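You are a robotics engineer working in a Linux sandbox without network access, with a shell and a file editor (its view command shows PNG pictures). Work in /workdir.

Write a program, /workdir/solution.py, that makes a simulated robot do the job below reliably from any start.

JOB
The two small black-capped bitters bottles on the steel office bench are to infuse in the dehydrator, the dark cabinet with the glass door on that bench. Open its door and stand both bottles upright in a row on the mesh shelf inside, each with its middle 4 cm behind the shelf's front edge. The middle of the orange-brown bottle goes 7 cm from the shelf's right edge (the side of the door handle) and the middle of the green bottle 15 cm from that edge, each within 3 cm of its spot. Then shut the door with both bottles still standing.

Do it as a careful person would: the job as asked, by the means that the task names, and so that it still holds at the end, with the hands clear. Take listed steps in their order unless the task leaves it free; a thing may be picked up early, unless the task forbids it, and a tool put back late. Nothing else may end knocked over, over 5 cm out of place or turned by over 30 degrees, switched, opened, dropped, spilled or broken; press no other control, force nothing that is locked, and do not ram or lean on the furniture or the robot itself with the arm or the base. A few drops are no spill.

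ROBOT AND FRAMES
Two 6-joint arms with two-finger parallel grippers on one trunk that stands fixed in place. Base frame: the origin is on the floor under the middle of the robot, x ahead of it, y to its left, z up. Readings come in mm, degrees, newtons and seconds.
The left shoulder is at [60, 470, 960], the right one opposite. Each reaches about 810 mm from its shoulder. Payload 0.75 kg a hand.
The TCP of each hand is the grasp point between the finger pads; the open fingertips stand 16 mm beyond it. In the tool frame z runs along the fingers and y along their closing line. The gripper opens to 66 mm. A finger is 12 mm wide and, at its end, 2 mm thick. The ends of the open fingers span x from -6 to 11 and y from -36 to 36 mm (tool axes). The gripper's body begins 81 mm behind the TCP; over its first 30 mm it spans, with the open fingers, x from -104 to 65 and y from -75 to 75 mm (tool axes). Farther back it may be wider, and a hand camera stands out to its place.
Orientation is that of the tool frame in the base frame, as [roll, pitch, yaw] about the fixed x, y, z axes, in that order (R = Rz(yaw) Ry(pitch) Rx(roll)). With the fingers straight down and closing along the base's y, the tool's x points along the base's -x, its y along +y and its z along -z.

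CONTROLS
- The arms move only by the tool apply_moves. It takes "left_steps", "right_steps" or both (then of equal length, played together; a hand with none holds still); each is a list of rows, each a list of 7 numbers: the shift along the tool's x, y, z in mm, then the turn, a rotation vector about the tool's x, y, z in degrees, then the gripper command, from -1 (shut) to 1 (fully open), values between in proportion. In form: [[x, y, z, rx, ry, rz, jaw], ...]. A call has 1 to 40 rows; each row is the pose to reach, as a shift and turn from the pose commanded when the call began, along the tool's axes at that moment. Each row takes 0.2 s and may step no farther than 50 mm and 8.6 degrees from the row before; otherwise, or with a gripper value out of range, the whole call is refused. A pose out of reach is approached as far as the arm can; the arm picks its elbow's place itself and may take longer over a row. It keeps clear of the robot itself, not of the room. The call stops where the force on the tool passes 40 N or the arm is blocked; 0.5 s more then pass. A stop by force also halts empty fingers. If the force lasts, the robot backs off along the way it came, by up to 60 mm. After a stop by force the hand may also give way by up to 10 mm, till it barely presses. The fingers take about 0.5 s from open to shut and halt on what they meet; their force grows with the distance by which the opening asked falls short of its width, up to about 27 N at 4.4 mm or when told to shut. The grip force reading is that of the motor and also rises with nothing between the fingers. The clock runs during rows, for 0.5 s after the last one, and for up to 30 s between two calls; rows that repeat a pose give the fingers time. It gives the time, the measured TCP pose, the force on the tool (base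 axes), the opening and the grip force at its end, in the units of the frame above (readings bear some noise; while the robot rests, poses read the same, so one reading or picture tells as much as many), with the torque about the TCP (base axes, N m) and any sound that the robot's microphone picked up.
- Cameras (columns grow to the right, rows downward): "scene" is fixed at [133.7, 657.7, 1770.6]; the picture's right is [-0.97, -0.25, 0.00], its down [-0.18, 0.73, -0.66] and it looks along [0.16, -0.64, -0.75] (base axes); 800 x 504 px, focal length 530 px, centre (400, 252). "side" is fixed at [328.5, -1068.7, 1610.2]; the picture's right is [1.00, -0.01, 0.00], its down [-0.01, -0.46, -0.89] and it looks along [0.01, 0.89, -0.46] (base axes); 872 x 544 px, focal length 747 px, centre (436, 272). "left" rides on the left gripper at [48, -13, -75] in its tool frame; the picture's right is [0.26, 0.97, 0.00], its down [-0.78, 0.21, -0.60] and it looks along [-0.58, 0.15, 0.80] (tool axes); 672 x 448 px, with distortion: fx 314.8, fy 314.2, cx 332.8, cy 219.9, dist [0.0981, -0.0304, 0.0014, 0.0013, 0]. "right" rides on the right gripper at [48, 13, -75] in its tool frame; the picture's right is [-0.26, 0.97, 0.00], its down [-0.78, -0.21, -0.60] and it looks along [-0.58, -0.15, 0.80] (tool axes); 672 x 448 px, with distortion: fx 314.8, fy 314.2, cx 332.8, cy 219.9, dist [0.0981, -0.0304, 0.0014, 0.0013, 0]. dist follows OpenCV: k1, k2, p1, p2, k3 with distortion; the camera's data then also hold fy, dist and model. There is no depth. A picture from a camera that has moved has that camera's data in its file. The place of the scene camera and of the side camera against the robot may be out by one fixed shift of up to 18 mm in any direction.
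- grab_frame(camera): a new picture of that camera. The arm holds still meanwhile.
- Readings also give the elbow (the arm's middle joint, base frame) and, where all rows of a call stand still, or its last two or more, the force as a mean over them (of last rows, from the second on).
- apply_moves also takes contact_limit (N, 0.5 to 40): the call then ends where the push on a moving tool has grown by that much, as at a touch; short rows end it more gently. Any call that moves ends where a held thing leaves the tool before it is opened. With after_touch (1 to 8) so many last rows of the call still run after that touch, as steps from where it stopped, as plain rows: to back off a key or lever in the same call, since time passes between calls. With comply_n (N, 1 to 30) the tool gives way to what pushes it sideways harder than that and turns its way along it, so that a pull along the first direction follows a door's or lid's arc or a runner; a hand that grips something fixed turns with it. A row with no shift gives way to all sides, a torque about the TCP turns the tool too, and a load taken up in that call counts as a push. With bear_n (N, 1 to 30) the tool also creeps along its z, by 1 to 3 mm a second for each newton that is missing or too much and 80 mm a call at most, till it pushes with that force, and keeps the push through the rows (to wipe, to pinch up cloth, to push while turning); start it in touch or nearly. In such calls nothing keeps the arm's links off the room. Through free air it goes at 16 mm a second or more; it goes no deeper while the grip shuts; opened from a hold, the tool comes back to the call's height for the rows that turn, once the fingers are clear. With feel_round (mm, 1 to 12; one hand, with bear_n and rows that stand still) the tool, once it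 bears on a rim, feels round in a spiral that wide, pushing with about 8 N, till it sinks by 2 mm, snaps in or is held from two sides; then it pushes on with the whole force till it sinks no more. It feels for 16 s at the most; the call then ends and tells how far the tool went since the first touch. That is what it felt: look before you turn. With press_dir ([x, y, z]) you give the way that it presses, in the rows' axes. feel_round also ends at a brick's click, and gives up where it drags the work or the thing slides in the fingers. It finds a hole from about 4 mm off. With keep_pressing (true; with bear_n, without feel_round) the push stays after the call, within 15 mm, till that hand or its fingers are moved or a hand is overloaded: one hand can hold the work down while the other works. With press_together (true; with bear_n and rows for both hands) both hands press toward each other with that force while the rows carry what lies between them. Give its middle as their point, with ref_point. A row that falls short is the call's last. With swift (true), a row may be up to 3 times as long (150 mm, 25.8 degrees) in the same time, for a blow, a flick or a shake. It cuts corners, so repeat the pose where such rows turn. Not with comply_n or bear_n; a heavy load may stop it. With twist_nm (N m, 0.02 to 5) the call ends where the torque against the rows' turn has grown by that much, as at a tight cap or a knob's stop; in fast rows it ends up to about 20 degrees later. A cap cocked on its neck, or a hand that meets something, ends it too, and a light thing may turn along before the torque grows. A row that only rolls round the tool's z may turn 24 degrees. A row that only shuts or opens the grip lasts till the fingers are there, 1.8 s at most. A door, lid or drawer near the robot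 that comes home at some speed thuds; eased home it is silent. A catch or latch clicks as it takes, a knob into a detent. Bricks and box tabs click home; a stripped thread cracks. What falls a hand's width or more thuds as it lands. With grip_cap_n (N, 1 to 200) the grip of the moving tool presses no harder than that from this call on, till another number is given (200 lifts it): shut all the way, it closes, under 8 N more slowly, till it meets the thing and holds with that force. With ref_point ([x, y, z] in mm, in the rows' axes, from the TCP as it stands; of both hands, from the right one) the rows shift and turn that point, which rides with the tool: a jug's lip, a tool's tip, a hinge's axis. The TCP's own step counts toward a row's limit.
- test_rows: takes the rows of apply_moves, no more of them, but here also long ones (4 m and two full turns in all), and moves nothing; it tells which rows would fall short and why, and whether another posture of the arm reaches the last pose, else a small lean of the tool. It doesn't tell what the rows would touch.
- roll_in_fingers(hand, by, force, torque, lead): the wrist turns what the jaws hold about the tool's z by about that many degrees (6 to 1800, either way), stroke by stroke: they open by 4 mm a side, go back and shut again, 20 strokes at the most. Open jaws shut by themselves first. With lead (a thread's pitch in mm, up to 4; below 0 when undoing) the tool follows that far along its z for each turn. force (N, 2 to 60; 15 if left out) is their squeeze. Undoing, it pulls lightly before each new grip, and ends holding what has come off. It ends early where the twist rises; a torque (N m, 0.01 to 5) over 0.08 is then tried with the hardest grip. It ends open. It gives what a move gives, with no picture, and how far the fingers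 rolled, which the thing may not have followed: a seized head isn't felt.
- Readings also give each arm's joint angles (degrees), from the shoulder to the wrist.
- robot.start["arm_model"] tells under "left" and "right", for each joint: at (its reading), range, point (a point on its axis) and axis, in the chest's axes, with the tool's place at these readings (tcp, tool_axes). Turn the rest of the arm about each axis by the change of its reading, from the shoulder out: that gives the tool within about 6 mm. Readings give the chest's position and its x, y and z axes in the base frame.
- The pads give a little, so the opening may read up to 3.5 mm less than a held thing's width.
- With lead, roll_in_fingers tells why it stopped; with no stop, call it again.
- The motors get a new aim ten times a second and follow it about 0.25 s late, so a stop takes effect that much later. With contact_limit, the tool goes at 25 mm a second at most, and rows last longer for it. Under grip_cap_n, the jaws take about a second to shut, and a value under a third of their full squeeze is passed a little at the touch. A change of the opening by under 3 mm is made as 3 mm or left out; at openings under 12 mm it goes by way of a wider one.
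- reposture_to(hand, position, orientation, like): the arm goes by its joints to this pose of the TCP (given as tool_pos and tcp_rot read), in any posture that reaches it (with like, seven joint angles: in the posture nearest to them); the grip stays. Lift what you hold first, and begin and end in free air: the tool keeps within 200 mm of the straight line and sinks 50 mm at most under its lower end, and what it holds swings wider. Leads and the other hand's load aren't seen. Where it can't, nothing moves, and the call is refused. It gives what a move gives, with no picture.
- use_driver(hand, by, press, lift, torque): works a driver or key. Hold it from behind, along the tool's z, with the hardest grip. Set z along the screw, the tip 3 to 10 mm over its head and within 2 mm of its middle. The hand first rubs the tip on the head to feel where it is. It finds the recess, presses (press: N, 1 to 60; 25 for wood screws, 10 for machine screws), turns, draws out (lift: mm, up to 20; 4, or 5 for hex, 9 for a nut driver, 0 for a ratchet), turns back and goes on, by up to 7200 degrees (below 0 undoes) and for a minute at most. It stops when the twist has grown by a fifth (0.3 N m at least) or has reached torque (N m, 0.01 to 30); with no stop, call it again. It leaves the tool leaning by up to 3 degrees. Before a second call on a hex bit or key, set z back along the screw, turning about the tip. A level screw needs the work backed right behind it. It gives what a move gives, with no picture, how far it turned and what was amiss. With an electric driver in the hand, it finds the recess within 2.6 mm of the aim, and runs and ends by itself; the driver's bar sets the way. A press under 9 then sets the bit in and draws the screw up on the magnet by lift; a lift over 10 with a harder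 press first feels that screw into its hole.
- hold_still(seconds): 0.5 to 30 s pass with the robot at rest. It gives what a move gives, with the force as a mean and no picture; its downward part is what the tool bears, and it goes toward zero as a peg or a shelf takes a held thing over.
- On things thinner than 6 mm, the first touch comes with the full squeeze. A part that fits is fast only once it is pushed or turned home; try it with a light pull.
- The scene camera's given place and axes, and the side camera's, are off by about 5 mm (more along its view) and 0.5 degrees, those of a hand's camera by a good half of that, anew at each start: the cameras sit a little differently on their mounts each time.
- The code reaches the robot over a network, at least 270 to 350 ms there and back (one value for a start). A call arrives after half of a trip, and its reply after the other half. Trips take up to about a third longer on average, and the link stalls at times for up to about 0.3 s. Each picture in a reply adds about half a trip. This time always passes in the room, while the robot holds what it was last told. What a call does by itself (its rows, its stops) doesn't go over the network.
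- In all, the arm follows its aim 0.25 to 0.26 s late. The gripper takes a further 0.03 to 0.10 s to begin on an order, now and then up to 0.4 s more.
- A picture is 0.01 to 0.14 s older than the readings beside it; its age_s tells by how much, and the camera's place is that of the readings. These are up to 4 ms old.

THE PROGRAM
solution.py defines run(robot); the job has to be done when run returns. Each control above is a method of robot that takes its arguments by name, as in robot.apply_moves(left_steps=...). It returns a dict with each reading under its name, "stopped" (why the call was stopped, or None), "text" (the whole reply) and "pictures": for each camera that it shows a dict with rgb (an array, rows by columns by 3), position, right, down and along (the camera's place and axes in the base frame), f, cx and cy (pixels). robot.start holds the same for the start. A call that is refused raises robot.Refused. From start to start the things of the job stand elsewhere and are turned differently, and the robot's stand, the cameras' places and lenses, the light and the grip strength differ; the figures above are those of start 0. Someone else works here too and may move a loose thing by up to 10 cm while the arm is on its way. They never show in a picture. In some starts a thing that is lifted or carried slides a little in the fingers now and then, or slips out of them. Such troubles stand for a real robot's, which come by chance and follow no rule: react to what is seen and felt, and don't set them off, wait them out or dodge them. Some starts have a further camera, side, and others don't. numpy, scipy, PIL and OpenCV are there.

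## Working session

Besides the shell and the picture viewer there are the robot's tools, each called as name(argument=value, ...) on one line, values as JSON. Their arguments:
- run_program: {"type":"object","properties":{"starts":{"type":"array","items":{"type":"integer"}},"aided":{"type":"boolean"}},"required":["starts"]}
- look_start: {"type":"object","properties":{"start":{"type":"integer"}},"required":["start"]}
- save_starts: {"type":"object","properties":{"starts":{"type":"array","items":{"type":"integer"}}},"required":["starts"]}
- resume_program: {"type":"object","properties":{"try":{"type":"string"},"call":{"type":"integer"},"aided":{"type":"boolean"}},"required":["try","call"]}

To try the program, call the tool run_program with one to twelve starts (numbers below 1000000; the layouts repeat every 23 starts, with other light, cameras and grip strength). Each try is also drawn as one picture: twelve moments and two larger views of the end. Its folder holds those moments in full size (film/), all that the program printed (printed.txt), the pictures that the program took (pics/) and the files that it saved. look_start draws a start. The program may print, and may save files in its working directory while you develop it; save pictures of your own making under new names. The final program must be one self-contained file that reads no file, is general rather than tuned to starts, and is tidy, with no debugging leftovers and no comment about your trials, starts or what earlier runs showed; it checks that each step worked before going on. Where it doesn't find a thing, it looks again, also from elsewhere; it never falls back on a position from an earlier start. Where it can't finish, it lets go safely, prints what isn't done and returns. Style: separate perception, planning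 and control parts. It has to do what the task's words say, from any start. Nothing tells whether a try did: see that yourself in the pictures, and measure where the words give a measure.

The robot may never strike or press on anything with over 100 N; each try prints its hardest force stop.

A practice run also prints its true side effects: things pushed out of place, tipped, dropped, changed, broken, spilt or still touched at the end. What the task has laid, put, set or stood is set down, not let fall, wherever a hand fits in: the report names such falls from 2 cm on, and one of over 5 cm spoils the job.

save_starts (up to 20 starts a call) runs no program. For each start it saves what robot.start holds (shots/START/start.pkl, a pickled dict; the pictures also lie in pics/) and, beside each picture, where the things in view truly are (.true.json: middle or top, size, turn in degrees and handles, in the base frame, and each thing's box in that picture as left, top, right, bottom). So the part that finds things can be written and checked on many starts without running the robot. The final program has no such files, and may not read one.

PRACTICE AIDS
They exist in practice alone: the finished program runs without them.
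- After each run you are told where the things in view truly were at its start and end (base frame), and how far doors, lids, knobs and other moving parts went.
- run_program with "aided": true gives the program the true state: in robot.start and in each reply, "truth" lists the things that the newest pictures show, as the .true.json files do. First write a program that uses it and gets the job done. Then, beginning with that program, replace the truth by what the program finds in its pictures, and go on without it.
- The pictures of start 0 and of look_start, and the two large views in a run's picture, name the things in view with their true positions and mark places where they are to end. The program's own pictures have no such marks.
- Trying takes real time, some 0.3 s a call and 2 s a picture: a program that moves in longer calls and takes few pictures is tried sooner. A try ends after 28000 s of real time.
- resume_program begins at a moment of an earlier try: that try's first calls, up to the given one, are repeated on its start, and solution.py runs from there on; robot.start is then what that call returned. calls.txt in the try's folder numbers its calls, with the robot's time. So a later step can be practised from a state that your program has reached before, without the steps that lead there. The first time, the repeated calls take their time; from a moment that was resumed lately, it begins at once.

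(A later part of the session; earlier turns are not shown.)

```bash
cd /workdir && cat src/3_control.py && cat src/9_debug.py && cat build.sh
```

```text
# ======================================================================================
# Control: the arms
# ======================================================================================

FAST, STEADY, SLOW = 26.0, 16.0, 8.0    # mm to a row


class Setback(Exception):
    """A step went wrong in a way that another try may mend."""


class Trouble(Exception):
    """The job cannot be finished."""


class Station:
    """What the parts share: the robot, its latest readings, and the calibration."""

    def __init__(self, robot):
        self.robot, self.reading, self.calibration = robot, robot.start, None
        self.gains = {name: white_balance(picture["rgb"]) for name, picture in robot.start["pictures"].items()}
        self.fixed_cameras = [name for name in ("scene", "side") if name in self.gains]

    def view(self, camera):
        picture = self.robot.grab_frame(camera=camera)["pictures"][camera]
        gains = self.gains.setdefault(camera, white_balance(picture["rgb"]))
        return View(camera, picture, self.reading, gains)


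class Arm:
    """Moves one hand through ways, making up for the joints' offsets, friction and sag."""

    def __init__(self, station, side):
        self.station, self.side = station, side
        self.jaw, self.loaded = 1.0, False
        self._take_stock()

    def _take_stock(self):
        """Start afresh from the measured pose, as the robot does after a stop."""
        self.aim = tool_of(self.station.reading, self.side)     # the pose that is commanded
        self.drag = np.zeros(6)                                 # -1 to 1: the friction taken up in each joint

    @property
    def joints(self):
        return joints_of(self.station.reading, self.side)

    @property
    def opening(self):
        return self.station.reading[f"{self.side}_grip_width"]

    @property
    def pose(self):
        return self.station.calibration.hand(self.side, self.joints)

    @property
    def way(self):
        return way_of(self.pose)

    def _joints_for(self, ways):
        calibration = self.station.calibration
        return solve_joints(calibration.cabinet() @ way_pose(ways), self.side) - calibration.offsets(self.side)

    def _send(self, targets):
        """Command a series of joint angles. Returns why the robot stopped, or None."""
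        poses, last = [], solve_joints(self.aim, self.side)
        for q in np.clip(targets, JOINT_LOW - 1, JOINT_HIGH + 1):
            step = shift_and_turn(inverse(forward(last, self.side)) @ forward(q, self.side))
            count = int(max(length(step[:3]) / 42, length(step[3:]) / 7, np.abs(q - last).max() / 9)) + 1
            poses += list(forward(np.linspace(last, q, count + 1)[1:], self.side))
            last = q
        for first in range(0, len(poses), 40):
            batch = np.array(poses[first:first + 40])
            rows = np.c_[shift_and_turn(inverse(self.aim) @ batch), np.full(len(batch), self.jaw)]
            reply = self.station.robot.apply_moves(**{f"{self.side}_steps": rows.tolist()})
            self.station.reading, self.aim = reply, batch[-1]
            if reply["stopped"] or length(tool_of(reply, self.side)[:3, 3] - self.aim[:3, 3]) > 70:
                self._take_stock()
                return reply["stopped"] or "the hand fell short"
        return None

    def attempt(self, ways, pace, in_touch=False):
        """Go through ways from where the hand is. Returns why the robot stopped, or None."""
        ways = between([self.way, *ways], pace)
        ways = np.vstack([np.average(ways[:2], 0, (2, 1)), ways[1:-1], np.average(ways[-2:], 0, (1, 3)), ways[-1]])
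        q, drags = self._joints_for(ways), []
        sag, friction = joint_lag(q, self.side, self.loaded)
        for change in np.diff([self.joints, *q], axis=0):
            self.drag = np.clip(self.drag + change / 0.15 * (np.abs(change) > 0.03), -1, 1)
            drags.append(self.drag)
        stopped = self._send(q + sag + friction * drags)
        if not stopped and not in_touch:
            miss = np.clip(q[-1] - self.joints, -2.5, 2.5)
            self.aim = forward(solve_joints(self.aim, self.side) - 0.6 * miss, self.side)
        return stopped

    def follow(self, ways, pace):
        stopped = self.attempt(ways, pace)
        if stopped:
            raise Setback(f"the {self.side} arm was stopped: {stopped}")

    def go(self, ways, pace, tolerance=3.0):
        """Go through ways, and correct what is left between the hand and the last one."""
        self.follow(ways, pace)
        for _ in range(4):
            miss = length(self.pose[:3, 3] - ways[-1][:3])
            if miss < tolerance:
                return
            self.follow(ways[-1:], SLOW)
        if miss > 15:
            raise Setback(f"the {self.side} hand does not get where it should")

    def relax(self):
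        """Command the pose that the hand is in, so that it presses on nothing and bears nothing."""
        self.loaded, self.drag = False, np.zeros(6)
        self._send([self.joints + joint_lag(self.joints, self.side, False)[0]])

    def set_opening(self, opening):
        """Open or shut the fingers where the hand is."""
        self.jaw = 2 * opening / FULL_OPENING - 1
        rows = [[0, 0, 0, 0, 0, 0, self.jaw]] * 3
        self.station.reading = self.station.robot.apply_moves(**{f"{self.side}_steps": rows})
        if self.station.reading["stopped"]:
            self._take_stock()


# ======================================================================================
# Control: the job
# ======================================================================================

FRONT = np.array([0.0, -200, 170])
FRONT_VIEWS = (np.array([-270.0, -190, 270, 0, 40]), np.array([-200.0, -290, 250, 25, 35]))
REST = np.array([220.0, 0, 210])    # from the shoulder, fingers down
STAND_OFF = 75.0


def other_side(side):
    return SIDES[1 - SIDES.index(side)]


class Job:
    def __init__(self, robot):
        self.station = Station(robot)
        self.arms = {side: Arm(self.station, side) for side in SIDES}
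        self.bottles = {}           # at rest, in the cabinet frame
        self.held = None            # colour, and bottle in the tool frame
        self.arm = None
        self.surveyed = set()
        self.undone = ["the door is not opened", *(f"the {c} bottle is not on its spot" for c in COLOURS),
                       "the door is not shut again"]

    @property
    def calibration(self):
        return self.station.calibration

    def do(self):
        self.find_dehydrator()
        self.persist(self.open_door, 4)
        self.persist(self.shelve_bottles, 8)
        self.persist(self.shut_door, 4)

    def persist(self, step, tries):
        for _ in range(tries):
            try:
                return step()
            except Setback as setback:
                print(f"Setback: {setback}.")
                self.let_go()
        raise Trouble("too many setbacks")

    # ---- looking ----

    def obstacles(self, but=None):
        bottles = [bottle for colour, bottle in self.bottles.items() if colour != but]
        if self.held and self.held[0] != but:
            bottles.append(self.held[1].under(self.arm.pose))
        return bottles

    def look(self, camera):
        """A placed view. Those of the hands improve the calibration."""
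        view = self.station.view(camera)
        if camera in SIDES:
            self.calibration.loosen(camera)
            view.support = self.calibration.absorb(view, self.obstacles())
        else:
            view.support = deepcopy(self.calibration).absorb(view, self.obstacles())
        return view

    def spot(self, view, colour):
        """Search a view for a bottle, and note where it is."""
        for lying in (False, True):
            bottle = find_bottle(view, colour, resting_poses(lying), self.calibration.door, self.obstacles(colour))
            if bottle:
                self.bottles[colour] = bottle
                return True
        return False

    def review(self, colours):
        """Look for bottles with the fixed cameras. Returns the colours that they do not show."""
        missing = list(colours)
        for camera in self.station.fixed_cameras:
            if missing:
                view = self.look(camera)
                missing = [colour for colour in missing if not self.spot(view, colour)]
        return missing

    def locate(self, colours):
        """Find bottles, with the hand's camera from several sides if the fixed ones do not show them."""
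        missing = self.review(colours)
        targets = [self.bottles[colour].at(100) for colour in missing if colour in self.bottles]
        for target in targets + [[-90, -390, 100], [-20, -200, 100], [-120, -250, 50], [60, -410, 100]]:
            if missing and self.go_to_vantage(np.array(target, float), self.arm.way):
                view = self.look(self.arm.side)
                missing = self.review([colour for colour in missing if not self.spot(view, colour)])
        if missing:
            raise Trouble(f"the {missing[0]} bottle is nowhere to be seen")

    def measure_door(self):
        """The door's angle, from the hand's camera in front of the cabinet or else from a fixed one."""
        for near in FRONT_VIEWS:
            cameras = [self.arm.side] * self.go_to_vantage(FRONT, near) + self.station.fixed_cameras
            for camera in cameras:
                view = self.station.view(camera)
                self.calibration.loosen(self.arm.side)
                if self.calibration.find_door(view, self.obstacles()):
                    if camera in SIDES:
                        self.calibration.absorb(view, self.obstacles())
                    return self.calibration.door
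        raise Setback("the door's angle could not be seen")

    # ---- getting about ----

    def planner(self, side=None):
        """A planner for an arm, with the other one where it is, or at rest if it would have to make room."""
        side = side or self.arm.side
        other = self.arms[other_side(side)]
        joints = other.joints if self.arm and side == self.arm.side else self.rest_joints(other.side)
        balls = self.calibration.arm(other.side, joints, FULL_OPENING)
        return Planner(self.calibration, side, self.calibration.door, list(self.bottles.values()), balls)

    def rest_joints(self, side):
        return solve_joints(pose(rot(1, 180), SHOULDER[side] + REST), side)

    def travel(self, goal):
        """Take the empty hand to a way. Tells whether there was a route."""
        path = self.planner().route(self.arm.way, goal, self.arm.opening)
        if path:
            self.arm.follow(path[1:], FAST)
        return bool(path)

    def go_to_vantage(self, target, near):
        self.arm.jaw = 1.0
        ways = self.planner().vantage(target, (210, 270, 330), (250, 290), (35, 45), near)
        return any(self.travel(way) for way in ways[:3])

    def park(self, side):
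        arm, working = self.arms[side], self.arm
        rest = way_of(self.calibration.hand(side, self.rest_joints(side)))
        if length(arm.way[:3] - rest[:3]) > 60:
            self.arm = arm
            self.travel(rest)
            self.arm = working

    def engage(self, side):
        """Make an arm the working one. Tells whether its camera has seen the cabinet."""
        if self.arm is not self.arms[side]:
            self.park(other_side(side))
            self.arm = self.arms[side]
        if side not in self.surveyed:
            for near in FRONT_VIEWS:
                if self.go_to_vantage(FRONT, near) and self.look(side).support:
                    self.surveyed.add(side)
        return side in self.surveyed

    def best_plan(self, make):
        """The plan of the working arm, or that of the other one if the working arm has none."""
        for side in (self.arm.side, other_side(self.arm.side)):
            plan = make(self.planner(side))
            if plan:
                return plan
        return None

    def let_go(self):
        """Set down what the hand holds, open it, and draw it back."""
        if self.arm is None:
            return
        if self.held and self.arm.opening > CAP_RADIUS:
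            foot = self.held[1].under(self.arm.pose)
            self.set_down(moved(self.arm.way, up=SHELF_HEIGHT * foot.on_shelf - foot.foot[2]))
        self.held = None
        if self.arm.jaw < -0.9:
            self.arm.set_opening(RELEASE_OPENING if self.arm.opening > CAP_RADIUS else HANDLE_OPENING)
        back = drawn_back(self.arm.way, 50)
        now, then = self.planner().clearance([self.arm.way, back], self.arm.opening)
        if then > min(now, 10):
            self.arm.attempt([back], SLOW)

    # ---- the cabinet and its door ----

    def find_dehydrator(self):
        for _ in range(2):
            views = [self.station.view(camera) for camera in self.station.fixed_cameras]
            for place in find_cabinet(views)[:3]:
                self.station.calibration, self.bottles, self.arm = Calibration(*place), {}, None
                self.review(COLOURS)
                choice = self.choose_opening()
                if choice and self.engage(choice.side):
                    self.wanted_angle = choice.angles[-1]
                    return
            for side in SIDES:
                self.park(side)
        raise Trouble("the dehydrator was not found within reach")

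    def choose_opening(self):
        """The arm that opens the door, and how far: so that both bottles can then be shelved with ease."""
        bottles = dict(self.bottles)
        for colour, bottle in self.bottles.items():
            if in_swing(bottle.foot):
                places = free_places(bottle, [other for other in bottles.values() if other is not bottle], 1)
                bottles[colour] = Bottle(places[0]) if places else bottle
        planners = {side: replace(self.planner(side), bottles=list(bottles.values())) for side in SIDES}

        def shelving_cost(side, angle):
            cost = 0.0
            for colour in COLOURS:
                bottle = bottles.get(colour, Bottle(np.array([-100.0, -400, 0])))
                plan = replace(planners[side], door=angle, bottles=[bottle]).delivery(colour, bottle)
                cost += plan.cost if plan else 100
            return cost

        options = []
        for side in SIDES:
            swings = [plan for plan in planners[side].swings(0, 102) if plan.angles[-1] > 55]
            options += swings[3:-1:3] + swings[-1:]
        costs = {(side, angle): shelving_cost(side, angle)
                 for side in SIDES for angle in {plan.angles[-1] for plan in options}}

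        def merit(plan):
            angle = plan.angles[-1]
            return 0.15 * plan.cost + min(costs[plan.side, angle], costs[other_side(plan.side), angle] + 2)

        return min(options, key=merit, default=None)

    def swing_door(self, angle, press=0.0, before=None):
        """Take the handle and swing the door to an angle, and then further by press."""
        def swing(planner):
            plans = planner.swings(max(planner.door, 0), angle)
            return plans[-1] if plans and abs(plans[-1].angles[-1] - angle) < (11 if angle else 1) else None

        plan = self.best_plan(swing)
        if not plan:
            raise Setback("no arm can swing the door")
        self.engage(plan.side)
        arm = self.arm
        self.approach(moved(plan.ways[0], along=-60), HANDLE_OPENING)
        self.look(arm.side)
        ways = handle_way(np.r_[self.calibration.door, plan.angles[1:]], *plan.ways[:, 3:].T)
        arm.go([moved(ways[0], along=-40)], SLOW)
        arm.go([ways[0]], SLOW)
        if before:
            before()
        arm.set_opening(0)
        if not 4 < arm.opening < 15:
            raise Setback("the fingers missed the handle")
        ways[-1] = handle_way(plan.angles[-1] - press, *ways[-1, 3:])
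        stopped = arm.attempt(ways[1:-1], STEADY) or arm.attempt(ways[-1:], SLOW / 2)
        bar = moved(arm.way, along=-7)
        turned = np.degrees(np.arctan2(HANDLE[1], HANDLE[0]) - np.arctan2(bar[1], bar[0]))
        self.calibration.expect_door(np.clip((turned + 90) % 360 - 90, 0, 105), 2)
        if stopped or arm.opening < 4:
            print(f"The door may not have followed: {stopped or 'the handle left the fingers'}.")
        arm.set_opening(HANDLE_OPENING)
        arm.follow([moved(arm.way, along=-60)], SLOW)
        return self.measure_door()

    def approach(self, way, opening):
        self.arm.set_opening(opening)
        if not self.travel(way):
            raise Setback("there is no free route")
        self.arm.settle(way, 3)

    def open_door(self):
        self.locate(COLOURS)
        for colour in COLOURS:
            if in_swing(self.bottles[colour].foot):
                self.move_aside(colour)

        def check_swing():
            self.review(COLOURS)
            if any(in_swing(bottle.foot) for bottle in self.bottles.values()):
                raise Setback("a bottle stands in the door's way")

        if self.swing_door(self.wanted_angle, before=check_swing) < self.wanted_angle - 12:
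            raise Setback("the door is not open far enough")

    def shut_door(self):
        if self.swing_door(0, press=0.7) > 1.2:
            raise Setback("the door is still ajar")

    # ---- the bottles ----

    def sight(self, colour):
        """Check with the hand's camera that a bottle stands where it is thought to, and refine its place."""
        view, bottle = self.look(self.arm.side), self.bottles[colour]
        seen = bottle
        for doubt in (4, 2):
            seen, share = track_bottle(view, colour, seen, [doubt, doubt, 2], self.calibration.door, self.obstacles(colour))
        if share < 0.4 or length(seen.foot - bottle.foot) > 15:
            self.spot(view, colour)
            raise Setback(f"the {colour} bottle is not where it was")
        self.bottles[colour] = seen
        return seen

    def pick_up(self, colour, way):
        arm = self.arm
        self.approach(drawn_back(way, STAND_OFF), FULL_OPENING)
        way = cap_way(self.sight(colour).foot, *way[3:])
        arm.go([drawn_back(way, 35)], SLOW)
        self.look(arm.side)
        arm.go([way], SLOW)
        self.look(arm.side)
        arm.set_opening(0)
        if not 25 < arm.opening < 36:
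            raise Setback(f"the fingers missed the {colour} bottle's cap")
        held = self.bottles.pop(colour).under(inverse(arm.pose))
        self.held = colour, held
        self.look(arm.side)
        self.unloaded_bias = arm.bias.copy()
        arm.go([moved(way, up=CARRY_HEIGHT)], SLOW, 3)
        self.look(arm.side)

    def carry(self, goal):
        path = self.planner().carry(self.arm.way, goal, self.held[1])
        if not path:
            raise Setback("there is no free route for the bottle")
        self.arm.go(path[1:], STEADY, 3)

    def set_down(self, way):
        """Lower the held bottle until it stands, and open the fingers."""
        arm, (colour, held) = self.arm, self.held
        arm.attempt([moved(way, up=8)], SLOW)
        self.look(arm.side)
        arm.attempt([moved(way, up=-8)], 2, contact_limit=8)
        self.look(arm.side)
        bottle = held.under(arm.pose)
        arm.set_opening(RELEASE_OPENING)
        arm.bias = self.unloaded_bias
        self.held = None
        self.bottles[colour] = Bottle(np.r_[bottle.foot[:2], SHELF_HEIGHT * bottle.on_shelf])
        self.look(arm.side)

    def move_aside(self, colour):
        bottle = self.bottles[colour]
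        places = free_places(bottle, self.obstacles(colour), 4)
        plan = self.best_plan(lambda planner: planner.removal(bottle, places))
        if not plan:
            raise Setback(f"the {colour} bottle cannot be moved aside")
        self.engage(plan.side)
        self.pick_up(colour, plan.ways[0])
        self.carry(moved(plan.ways[1], up=CARRY_HEIGHT))
        self.set_down(plan.ways[1])
        self.arm.follow([drawn_back(self.arm.way, STAND_OFF)], SLOW)
        self.sight(colour)

    def in_place(self, colour):
        bottle = self.bottles.get(colour)
        return bool(bottle) and bottle.upright and length(bottle.foot - SPOT[colour]) < SPOT_TOLERANCE - 6

    def shelve(self, colour, plan):
        self.engage(plan.side)
        arm, pitch = self.arm, plan.ways[0, 4]
        self.pick_up(colour, plan.ways[0])
        ways = self.planner().shelving(colour, self.held[1], pitch).ways
        if ways is None:
            raise Setback("there is no way into the cabinet")
        self.carry(ways[0])
        self.look(arm.side)
        arm.go(ways[1:2], STEADY)
        self.look(arm.side)
        arm.settle(ways[1])
        arm.go(ways[2:3], SLOW, 3)
        self.look(arm.side)
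        self.set_down(ways[3])
        arm.follow([moved(arm.way, ahead=-130)], SLOW)
        self.sight(colour)

    def shelve_bottles(self):
        for _ in range(4):
            waiting = [colour for colour in COLOURS if not self.in_place(colour)]
            if not waiting:
                return
            self.locate(waiting)
            for colour in waiting:
                plan = self.best_plan(lambda planner: planner.delivery(colour, self.bottles[colour]))
                if plan:
                    self.shelve(colour, plan)
                    break
            else:
                self.move_aside(waiting[0])
        raise Setback("the bottles are not in place")


def run(robot):
    job = Job(robot)
    try:
        job.do()
        print("Done: both bottles stand on their spots and the door is shut.")
    except (Trouble, Setback, robot.Refused) as trouble:
        job.let_go()
        print(f"Not done, because {trouble}.")


# ---------------- development logging ----------------
import pickle as _pk, time as _tm, traceback as _tb
np.set_printoptions(precision=1, suppress=True, linewidth=200)
_LOG, _J = [], {}
_trace = open('trace.txt', 'w')
def _p(*a): print(*a, file=_trace, flush=True)
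class _Proxy:
    def __init__(s, r): s._r = r; s.start = r.start; s.Refused = r.Refused; s.n = 0; s.pic = 0
    def __getattr__(s, name):
        f = getattr(s._r, name)
        def call(**kw):
            r = f(**kw); s.n += 1
            e = {k: v for k, v in r.items() if k != 'pictures'}
            if r.get('pictures'):
                e['pictures'] = {c: {**p, 'rgb': cv2.imencode('.png', p['rgb'])[1]} for c, p in r['pictures'].items()}
            _LOG.append((s.n, name, kw, e))
            return r
        return call
def _wrap(cls, name, after=None, before=None):
    f = getattr(cls, name)
    def g(self, *a, **k):
        if before: before(self, *a, **k)
        t = _tm.process_time(); r = f(self, *a, **k)
        if after: after(self, r, _tm.process_time() - t, *a, **k)
        return r
    setattr(cls, name, g)
def _sent(arm, r, t, targets, **o):
    R = arm.station.reading; s = arm.side
    _p(f"  #{_J['r'].n} t={R['clock']:.0f} {s[0]} n={len(targets)} way", arm.way, 'lag', (targets[-1] - arm.joints).round(2).tolist(), 'bias', arm.bias.round(1).tolist(), 'F', R[s + '_force'], 'w', arm.opening, r or '', R.get('heard') or '')
def _absorbed(c, r, t, view, bottles=(), tries=5):
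    if 'job' not in _J or _J['job'].calibration is None: return
    d = ''
    if view.camera in SIDES: d = (c.hand(view.camera, view.joints[view.camera])[:3, 3] - _J['h0']), c.offsets(view.camera)
    _p(f"  #{_J['r'].n} see {view.camera} {r:.0f}/{len(c.expected_outline(view, bottles))} door {c.door:.1f}", *d)
    _LOG.append((_J['r'].n, 'absorb', view.camera, deepcopy((_J['c0'], c, _J['job'].bottles, _J['job'].held))))
def _pre(c, view, *a, **k):
    _J['c0'] = deepcopy(c)
    if view.camera in SIDES: _J['h0'] = c.hand(view.camera, view.joints[view.camera])[:3, 3]
_wrap(Arm, '_send', _sent)
_wrap(Arm, 'set_opening', lambda a, r, t, o: _p(f"  #{_J['r'].n} jaw {o:.0f} -> {a.opening} way", a.way, a.station.reading['stopped'] or '', a.station.reading.get('heard') or ''))
_wrap(Arm, 'attempt', lambda a, r, t, w, *x, **k: _p('      miss', a.way - w[-1]))
_wrap(Calibration, 'absorb', _absorbed, _pre)
_wrap(Job, 'spot', lambda j, r, t, v, c: _p('    spot', v.camera, c, r and (j.bottles[c].foot, j.bottles[c].axis)))
_wrap(Job, 'choose_opening', lambda j, r, t: _p('choose', r and (r.side, r.angles[-1]), '%.0fs' % t))
for _n in [n for n in ('open_door', 'shut_door', 'swing_door', 'pick_up', 'carry', 'set_down', 'move_aside', 'shelve', 'let_go', 'park', 'measure_door', 'locate', 'stand_up', 'adjust') if hasattr(Job, n)]:
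    _wrap(Job, _n, None, lambda j, *a, _n=_n, **k: _p(_n.upper(), *[x for x in a if not isinstance(x, Plan)]))
_track = track_bottle
def track_bottle(view, colour, bottle, *a, **k):
    r = _track(view, colour, bottle, *a, **k)
    if view.camera in SIDES: _p('    track', colour, r[0].foot, (r[0].axis * 57.3)[:2], 'by', r[0].foot - bottle.foot, '%.2f' % r[1])
    return r
_init = Job.__init__
def _jinit(self, robot): _init(self, robot); _J['job'] = self
Job.__init__ = _jinit
_sinit = Setback.__init__
Setback.__init__ = lambda s, *a: (_p('!! SETBACK', *a), _sinit(s, *a))[1]
_run = run
def run(robot):
    _J['r'] = _Proxy(robot)
    try: _run(_J['r'])
    except Exception: _tb.print_exc(); _p(_tb.format_exc()); print(_tb.format_exc())
    finally:
        j = _J['job']; print('END', {c: b.foot for c, b in j.bottles.items()}, 'calls', _J['r'].n, 'clock', j.station.reading['clock'])
        def plain(x):
            if isinstance(x, Calibration): return ('cal', x.state, x.covariance)
            if isinstance(x, Bottle): return ('bottle', x.foot, x.axis)
            if isinstance(x, dict): return {k: plain(v) for k, v in x.items()}
            if isinstance(x, (tuple, list)): return type(x)(plain(v) for v in x)
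            return x
        _pk.dump((plain(_LOG), j.station.gains), open('log.pkl', 'wb'))
cd /workdir
if [ "$1" = final ]; then cat src/[0-8]_*.py > solution.py; else cat src/[0-9]_*.py > solution.py; fi
python -m py_compile solution.py && wc -l solution.py
```

```bash
cd /workdir && cat src/2_planning.py
```

```text
# ======================================================================================
# Planning
# ======================================================================================

WAY_SCALE = np.array([1, 1, 1, 3.0, 3.0])
YAWS = np.arange(-120, 121, 5)
HANDLE_OPENING, RELEASE_OPENING = 28.0, 54.0
CARRY_HEIGHT, WITHDRAWAL = 18.0, 130.0
LEAST_CLEARANCE = 3.0
# A little behind the spots and a little apart, so that the bottles touch neither the rim nor each other.
AIM = {"orange": SPOT["orange"] + [11, -2, 0], "green": SPOT["green"] + [11, 3, 0]}
# Where (y, z) a bottle's foot may enter: beside the shelf's tab, or with less room to spare over it.
WIDE_GATE, NARROW_GATE = (-256, 96), (AIM["green"][1], 104)
GATES = {"orange": [WIDE_GATE], "green": [WIDE_GATE, NARROW_GATE]}


def discomfort(clearance):
    """A cost that rises steeply as the clearance shrinks."""
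    return np.exp(-np.clip(clearance, -20, None) / 7) + 1000.0 * (clearance < LEAST_CLEARANCE)


def between(ways, step):
    """Ways along the straight legs between the given ones, at most a step apart."""
    ways = np.asarray(ways, float)
    legs = [np.linspace(a, b, int(length((b - a) * WAY_SCALE) / step) + 2)[1:] for a, b in zip(ways, ways[1:])]
    return np.vstack([ways[:1], *legs])


def cap_way(foot, yaw, pitch):
    """The way that holds the cap of a standing bottle."""
    yaw, pitch = np.broadcast_arrays(yaw, pitch)
    height = 130 + 5 * ramp(pitch, 0, 40)
    return moved(np.concatenate([foot + height[..., None] * Z, np.stack([yaw, pitch], -1)], -1), ahead=2)


def carrying_way(held, foot, yaw):
    """The way that has a held bottle (tool frame) upright, with its foot at a point."""
    way = np.array([0, 0, 0, yaw, np.degrees(np.arctan2(-held.axis[2], -held.axis[0]))])
    way[:3] = foot - held.under(way_pose(way)).foot
    return way


def passage(gate, aim):
    """Places of a bottle's foot: low before a gate, raised, on the threshold, inside, over its aim, and on it."""
    y, z = gate
    return np.array([[-62, y, CARRY_HEIGHT], [-62, y, z], [-36, y, z], [aim[0], y, z], [*aim[:2], z], aim])


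def drawn_back(way, distance):
    """The way from which the fingers slide on to the given one, and never from below."""
    back = moved(way, along=-distance)
    back[..., 2] = np.maximum(back[..., 2], np.asarray(way)[..., 2])
    return back


def handle_way(angle, yaw, pitch):
    """The way that pinches the door's handle."""
    angle, yaw, pitch = np.broadcast_arrays(angle, yaw, pitch)
    bar = rot(2, -angle) @ HANDLE + 156 * Z
    return moved(np.concatenate([bar, np.stack([yaw, pitch], -1)], -1), along=7)


@dataclass
class Plan:
    side: str
    cost: float
    ways: np.ndarray            # of the hand
    angles: np.ndarray = None   # of the door
    feet: np.ndarray = None     # of the bottle


@dataclass
class Planner:
    """Finds the ways of one arm among the cabinet, its door, the bottles and the other arm."""
    calibration: Calibration
    side: str
    door: float
    bottles: list
    other_arm: tuple

    def joints(self, ways):
        return solve_joints(self.calibration.cabinet() @ way_pose(ways), self.side)

    def without(self, bottle):
        return replace(self, bottles=[other for other in self.bottles if other is not bottle])

    def clearance(self, ways, opening, held=None, door=None, at_handle=False):
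        """For each way, the least gap to anything; a degree to a joint's limit counts as 4 mm."""
        shape = np.shape(ways)[:-1]
        ways = np.reshape(ways, (-1, 5))
        q = self.joints(ways)
        read = q - self.calibration.offsets(self.side)
        result = 4 * np.minimum(read - JOINT_LOW, JOINT_HIGH - read).min(1)
        live = result > 0
        if live.any():
            door = np.broadcast_to(self.door if door is None else door, shape).reshape(-1)
            gaps = self._gaps(ways[live], q[live], opening, held, door[live], at_handle)
            result[live] = np.minimum(result[live], gaps)
        return result.reshape(shape)

    def _gaps(self, ways, q, opening, held, door, at_handle):
        to_cabinet = inverse(self.calibration.cabinet())
        centres, radii = arm_balls(q, self.side, opening)
        centres = transform(to_cabinet, centres)
        upper, hand = len(UPPER_BALLS), len(UPPER_BALLS) + len(FORE_BALLS)
        gaps = [centres[..., 2] - radii]
        if held is not None:
            balls = held.balls()
            centres = np.concatenate([centres, transform(way_pose(ways), balls[:, :3])], 1)
            radii = np.r_[radii, balls[:, 3]]
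        gaps += [box_distance(centres, box) - radii for box in (*CABINET_BOXES, *KEEP_OUT_BOXES)]
        gaps += [bottle.distance(centres) - radii for bottle in self.bottles]

        fingers = np.zeros(len(radii))
        fingers[hand:hand + len(finger_balls(opening))] = at_handle
        on_door = centres @ rot(2, -door)
        gaps += [box_distance(on_door, box) - radii + 9 * fingers for box in (DOOR_BOX, *HANDLE_BOXES)]

        big = radii >= 9
        for others, sizes in (self.other_arm, (centres[:, :upper], radii[:upper])):
            mine = big & (np.arange(len(radii)) >= hand) if others.ndim == 3 else big
            apart = length(centres[:, mine, None] - others[..., None, sizes >= 9, :])
            gaps.append((apart - sizes[sizes >= 9]).min(-1) - radii[mine] - 10)
        for side in SIDES:
            shoulder = transform(to_cabinet, SHOULDER[side][None])[0]
            beyond = centres[:, upper:] - shoulder
            beyond[..., 2] = np.maximum(beyond[..., 2], 0)
            gaps.append(length(beyond) - radii[upper:] - 70)
        return np.min([gap.min(1) for gap in gaps], axis=0)

    def route(self, start, goal, opening, held=None, level=False):
        """A free path between two ways, or None. A level one keeps their height and pitch."""
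        start, goal = np.array(start, float), np.array(goal, float)
        ends = self.clearance([start, goal], opening, held)
        low = np.minimum(start, goal) - [220, 220, 0 if level else 20, 50, 0 if held else 20]
        high = np.maximum(start, goal) + [150, 220, 0 if level else 200, 50, 0 if held else 40]

        for wanted in (40, 22, 10, 4):
            def reach(a, b):
                """How far the leg from a to b is free, and whether that is all of it."""
                ways = between([a, b], max(8, 0.5 * wanted))
                need = np.full(len(ways), float(wanted))
                for end, gap in zip((start, goal), ends):
                    need = np.minimum(need, gap - 2 + 0.2 * length((ways - end) * WAY_SCALE))
                free = self.clearance(ways, opening, held) >= need
                free[1:] &= np.abs(np.diff(self.joints(ways), axis=0)).max(1) < 45
                free[0] = True
                return (b, True) if free.all() else (ways[max(free.argmin() - 2, 0)], False)

            path = connect(start, goal, low, high, reach)
            if path:
                return shortened(path, reach)
        return None

    def vantage(self, target, distances, heights, pitches, near):
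        """Ways, the most convenient first, from which the hand's camera sees a point."""
        options = grid(distances, heights, YAWS[::2], pitches)
        ways = np.c_[np.tile(target[:2], (len(options), 1)), options[:, 1:]]
        ways[:, :3] -= options[:, :1] * rot(2, options[:, 2])[..., 0]
        costs = discomfort(self.clearance(ways, FULL_OPENING) / 2.5) + length((ways - near) * WAY_SCALE) / 1500
        costs[hidden(target, moved(ways, along=-80)[:, :3], self.door, ())] = np.inf
        return [ways[k] for k in np.argsort(costs) if costs[k] < 5]

    def swings(self, start, end):
        """Plans that swing the door by its handle from one angle to each step toward another.

        The round bar turns in the fingers, so the hand's yaw and pitch are free at each step.
        """
        angles = np.linspace(start, end, int(abs(end - start) / 5.01) + 2)
        shoulder = transform(inverse(self.calibration.cabinet()), SHOULDER[self.side][None])
        centres, radii = np.vstack([self.other_arm[0], shoulder]), np.r_[self.other_arm[1], 70]
        room = (box_distance(centres @ rot(2, -angles), DOOR_BOX) - radii).min(1) > 20
        angles = angles[:max(1, np.cumprod(room).sum())]
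        holds = grid(YAWS, np.arange(15, 86, 10))
        ways = handle_way(angles[:, None], holds[:, 0], holds[:, 1])
        door = np.broadcast_to(angles[:, None], ways.shape[:2])
        slant = np.abs(holds[:, 0] + door)

        def cost_at(chosen, back, opening):
            costs = np.full(door.shape, 1e4)
            there = moved(ways[chosen], along=-back)
            costs[chosen] = discomfort(self.clearance(there, opening, None, door[chosen], True))
            return costs

        costs = cost_at(slant <= 90, 0, 2 * HANDLE_RADIUS) + 0.03 * (slant / 60) ** 2 + 0.01 * (holds[:, 1] / 45) ** 2
        loose = sum(cost_at(costs < 1000, back, HANDLE_OPENING) for back in (0, 25, 60))
        change = np.abs(holds[:, None] - holds[None])
        step = np.where((change <= 10).all(-1), 0.0003 * (change ** 2).sum(-1), np.inf)

        total, came_from, plans = costs[0] + loose[0], [], []
        for k in range(1, len(angles)):
            came_from.append((total + step).argmin(1))
            total = (total + step).min(1) + costs[k]
            chain = [(total + loose[k]).argmin()]
            cost = (total + loose[k])[chain[0]]
            for previous in came_from[::-1]:
                chain.insert(0, previous[chain[0]])
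            smooth = np.pad(holds[chain], ((1, 1), (0, 0)), "reflect", reflect_type="odd")
            smooth = (smooth[:-2] + 2 * smooth[1:-1] + smooth[2:]) / 4
            if cost < 1000:
                plans.append(Plan(self.side, cost, handle_way(angles[:k + 1], *smooth.T), angles[:k + 1]))
        return plans

    def grasps(self, bottle, pitch):
        """For each yaw: the way that takes a standing bottle by its cap, and the cost of it."""
        ways = cap_way(bottle.foot, YAWS, pitch)
        gaps = [self.clearance(drawn_back(ways, back), FULL_OPENING) for back in (0, 25, 50, 75)]
        gaps.append(self.without(bottle).clearance(moved(ways, up=CARRY_HEIGHT), 2 * CAP_RADIUS))
        return ways, discomfort(np.array(gaps)).sum(0)

    def shelving(self, colour, held):
        """The best plan to bring a held bottle from in front of the cabinet on to its spot, or None."""
        options = []
        for gate in GATES[colour]:
            feet = passage(gate, AIM[colour])
            for yaw in np.arange(-30, 41, 2.5):
                ways = np.array([carrying_way(held, foot, yaw) for foot in feet])
                if self.clearance(ways, 2 * CAP_RADIUS).min() < LEAST_CLEARANCE:
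                    continue
                going = np.linspace(ways[:-1], ways[1:], 5)
                leaving = np.linspace(ways[-1], moved(ways[-1], ahead=-WITHDRAWAL), 5)
                cost = (discomfort(self.clearance(going, 2 * CAP_RADIUS, held)).max(0).sum()
                        + discomfort(self.clearance(going, 2 * CAP_RADIUS)).max(0).sum()
                        + discomfort(self.clearance(leaving, RELEASE_OPENING)).max() + 0.02 * (yaw / 15) ** 2)
                if cost < 1000:
                    options.append(Plan(self.side, cost, ways, feet=feet))
        return min(options, key=lambda plan: plan.cost, default=None)

    def delivery(self, colour, bottle):
        """The best plan whose one way takes a bottle so that it can be shelved, or None."""
        rest, options = self.without(bottle), []
        for pitch in (-15, -10, -5):
            ways, costs = self.grasps(bottle, pitch)
            if costs.min() < 1000:
                held = bottle.under(inverse(way_pose(ways[0])))
                shelving = rest.shelving(colour, held)
                if shelving:
                    costs = costs + shelving.cost + 0.05 * ((YAWS - shelving.ways[0, 3]) / 45) ** 2
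                    options += [(costs[k], ways[k], held, shelving.ways[0]) for k in np.argsort(costs)[:2]]
        for cost, way, held, gate in sorted(options, key=lambda option: option[0])[:3]:
            if cost < 1000 and rest.carry(moved(way, up=CARRY_HEIGHT), gate, held):
                return Plan(self.side, cost, way[None])
        return None

    def carry(self, start, goal, held):
        """A path for a held bottle: low over the bench if there is one."""
        return (self.route(start, goal, 2 * CAP_RADIUS, held, level=True)
                or self.route(start, goal, 2 * CAP_RADIUS, held))

    def removal(self, bottle, places):
        """The best plan (way to take, way to set down) to move a bottle to one of these places, or None."""
        rest, options = self.without(bottle), []
        for pitch in (-10, 15, 35, 55, 75):
            ways, costs = self.grasps(bottle, pitch)
            for k in np.argsort(costs)[:2]:
                for rank, place in enumerate(places if costs[k] < 1000 else ()):
                    there = Bottle(place)
                    down, more = replace(rest, bottles=rest.bottles + [there]).grasps(there, pitch)
                    more = more + 0.1 * ((YAWS - YAWS[k]) / 30) ** 2 + 0.02 * rank
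                    ends = np.array([ways[k], down[more.argmin()]])
                    options.append(Plan(self.side, costs[k] + more.min(), ends, feet=np.array([bottle.foot, place])))
        for plan in sorted(options, key=lambda plan: plan.cost)[:3]:
            held = bottle.under(inverse(way_pose(plan.ways[0])))
            if plan.cost < 1000 and rest.carry(*moved(plan.ways, up=CARRY_HEIGHT), held):
                return plan
        return None


def connect(start, goal, low, high, reach, rounds=150):
    """A path from start to goal by two random trees that grow toward each other, or None."""
    if reach(start, goal)[1]:
        return [start, goal]
    random = np.random.default_rng(0)
    trees = [[[start]], [[goal]]]

    def grow(tree, target):
        branch = min(tree, key=lambda path: length((path[-1] - target) * WAY_SCALE))
        way, arrived = reach(branch[-1], target)
        tree.append(branch + [way])
        return tree[-1], arrived

    for k in range(rounds):
        near, _ = grow(trees[k % 2], random.uniform(low, high))
        far, arrived = grow(trees[1 - k % 2], near[-1])
        if arrived:
            path = near + far[-2::-1]
            return path[::-1] if k % 2 else path
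    return None


def shortened(path, reach):
    """The path with its detours cut, from both ends."""
    for _ in range(2):
        ways, path, at = between(path, 50), path[:1], 0
        while at < len(ways) - 1:
            at = next(k for k in range(len(ways) - 1, at, -1) if k == at + 1 or reach(ways[at], ways[k])[1])
            path.append(ways[at])
        path = path[::-1]
    return path


def in_swing(foot):
    """Whether the opening door would come near a bottle that stands there."""
    return foot[0] < BODY_RADIUS and length(foot[:2]) < DOOR_WIDTH + BODY_RADIUS + 9


def free_places(bottle, others, count):
    """Places on the bench, the nearest first, clear of its edges, the door's swing and the other bottles."""
    places = grid(np.arange(BENCH_FRONT + 38, 0, 6), np.arange(BENCH_RIGHT + 42, -250, 6), [0])
    places = places[length(places) > DOOR_WIDTH + BODY_RADIUS + 24]
    costs = length(places - bottle.foot * [1, 1, 0])
    for other in others:
        gap = other.distance(places + 34 * Z) - BODY_RADIUS
        costs = costs + 3 * np.maximum(30 - gap, 0) + np.where(gap < 10, np.inf, 0)
    chosen = []
    while len(chosen) < count and np.isfinite(costs.min()):
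        chosen.append(places[costs.argmin()])
        costs[length(places - chosen[-1]) < 25] = np.inf
    return chosen
```

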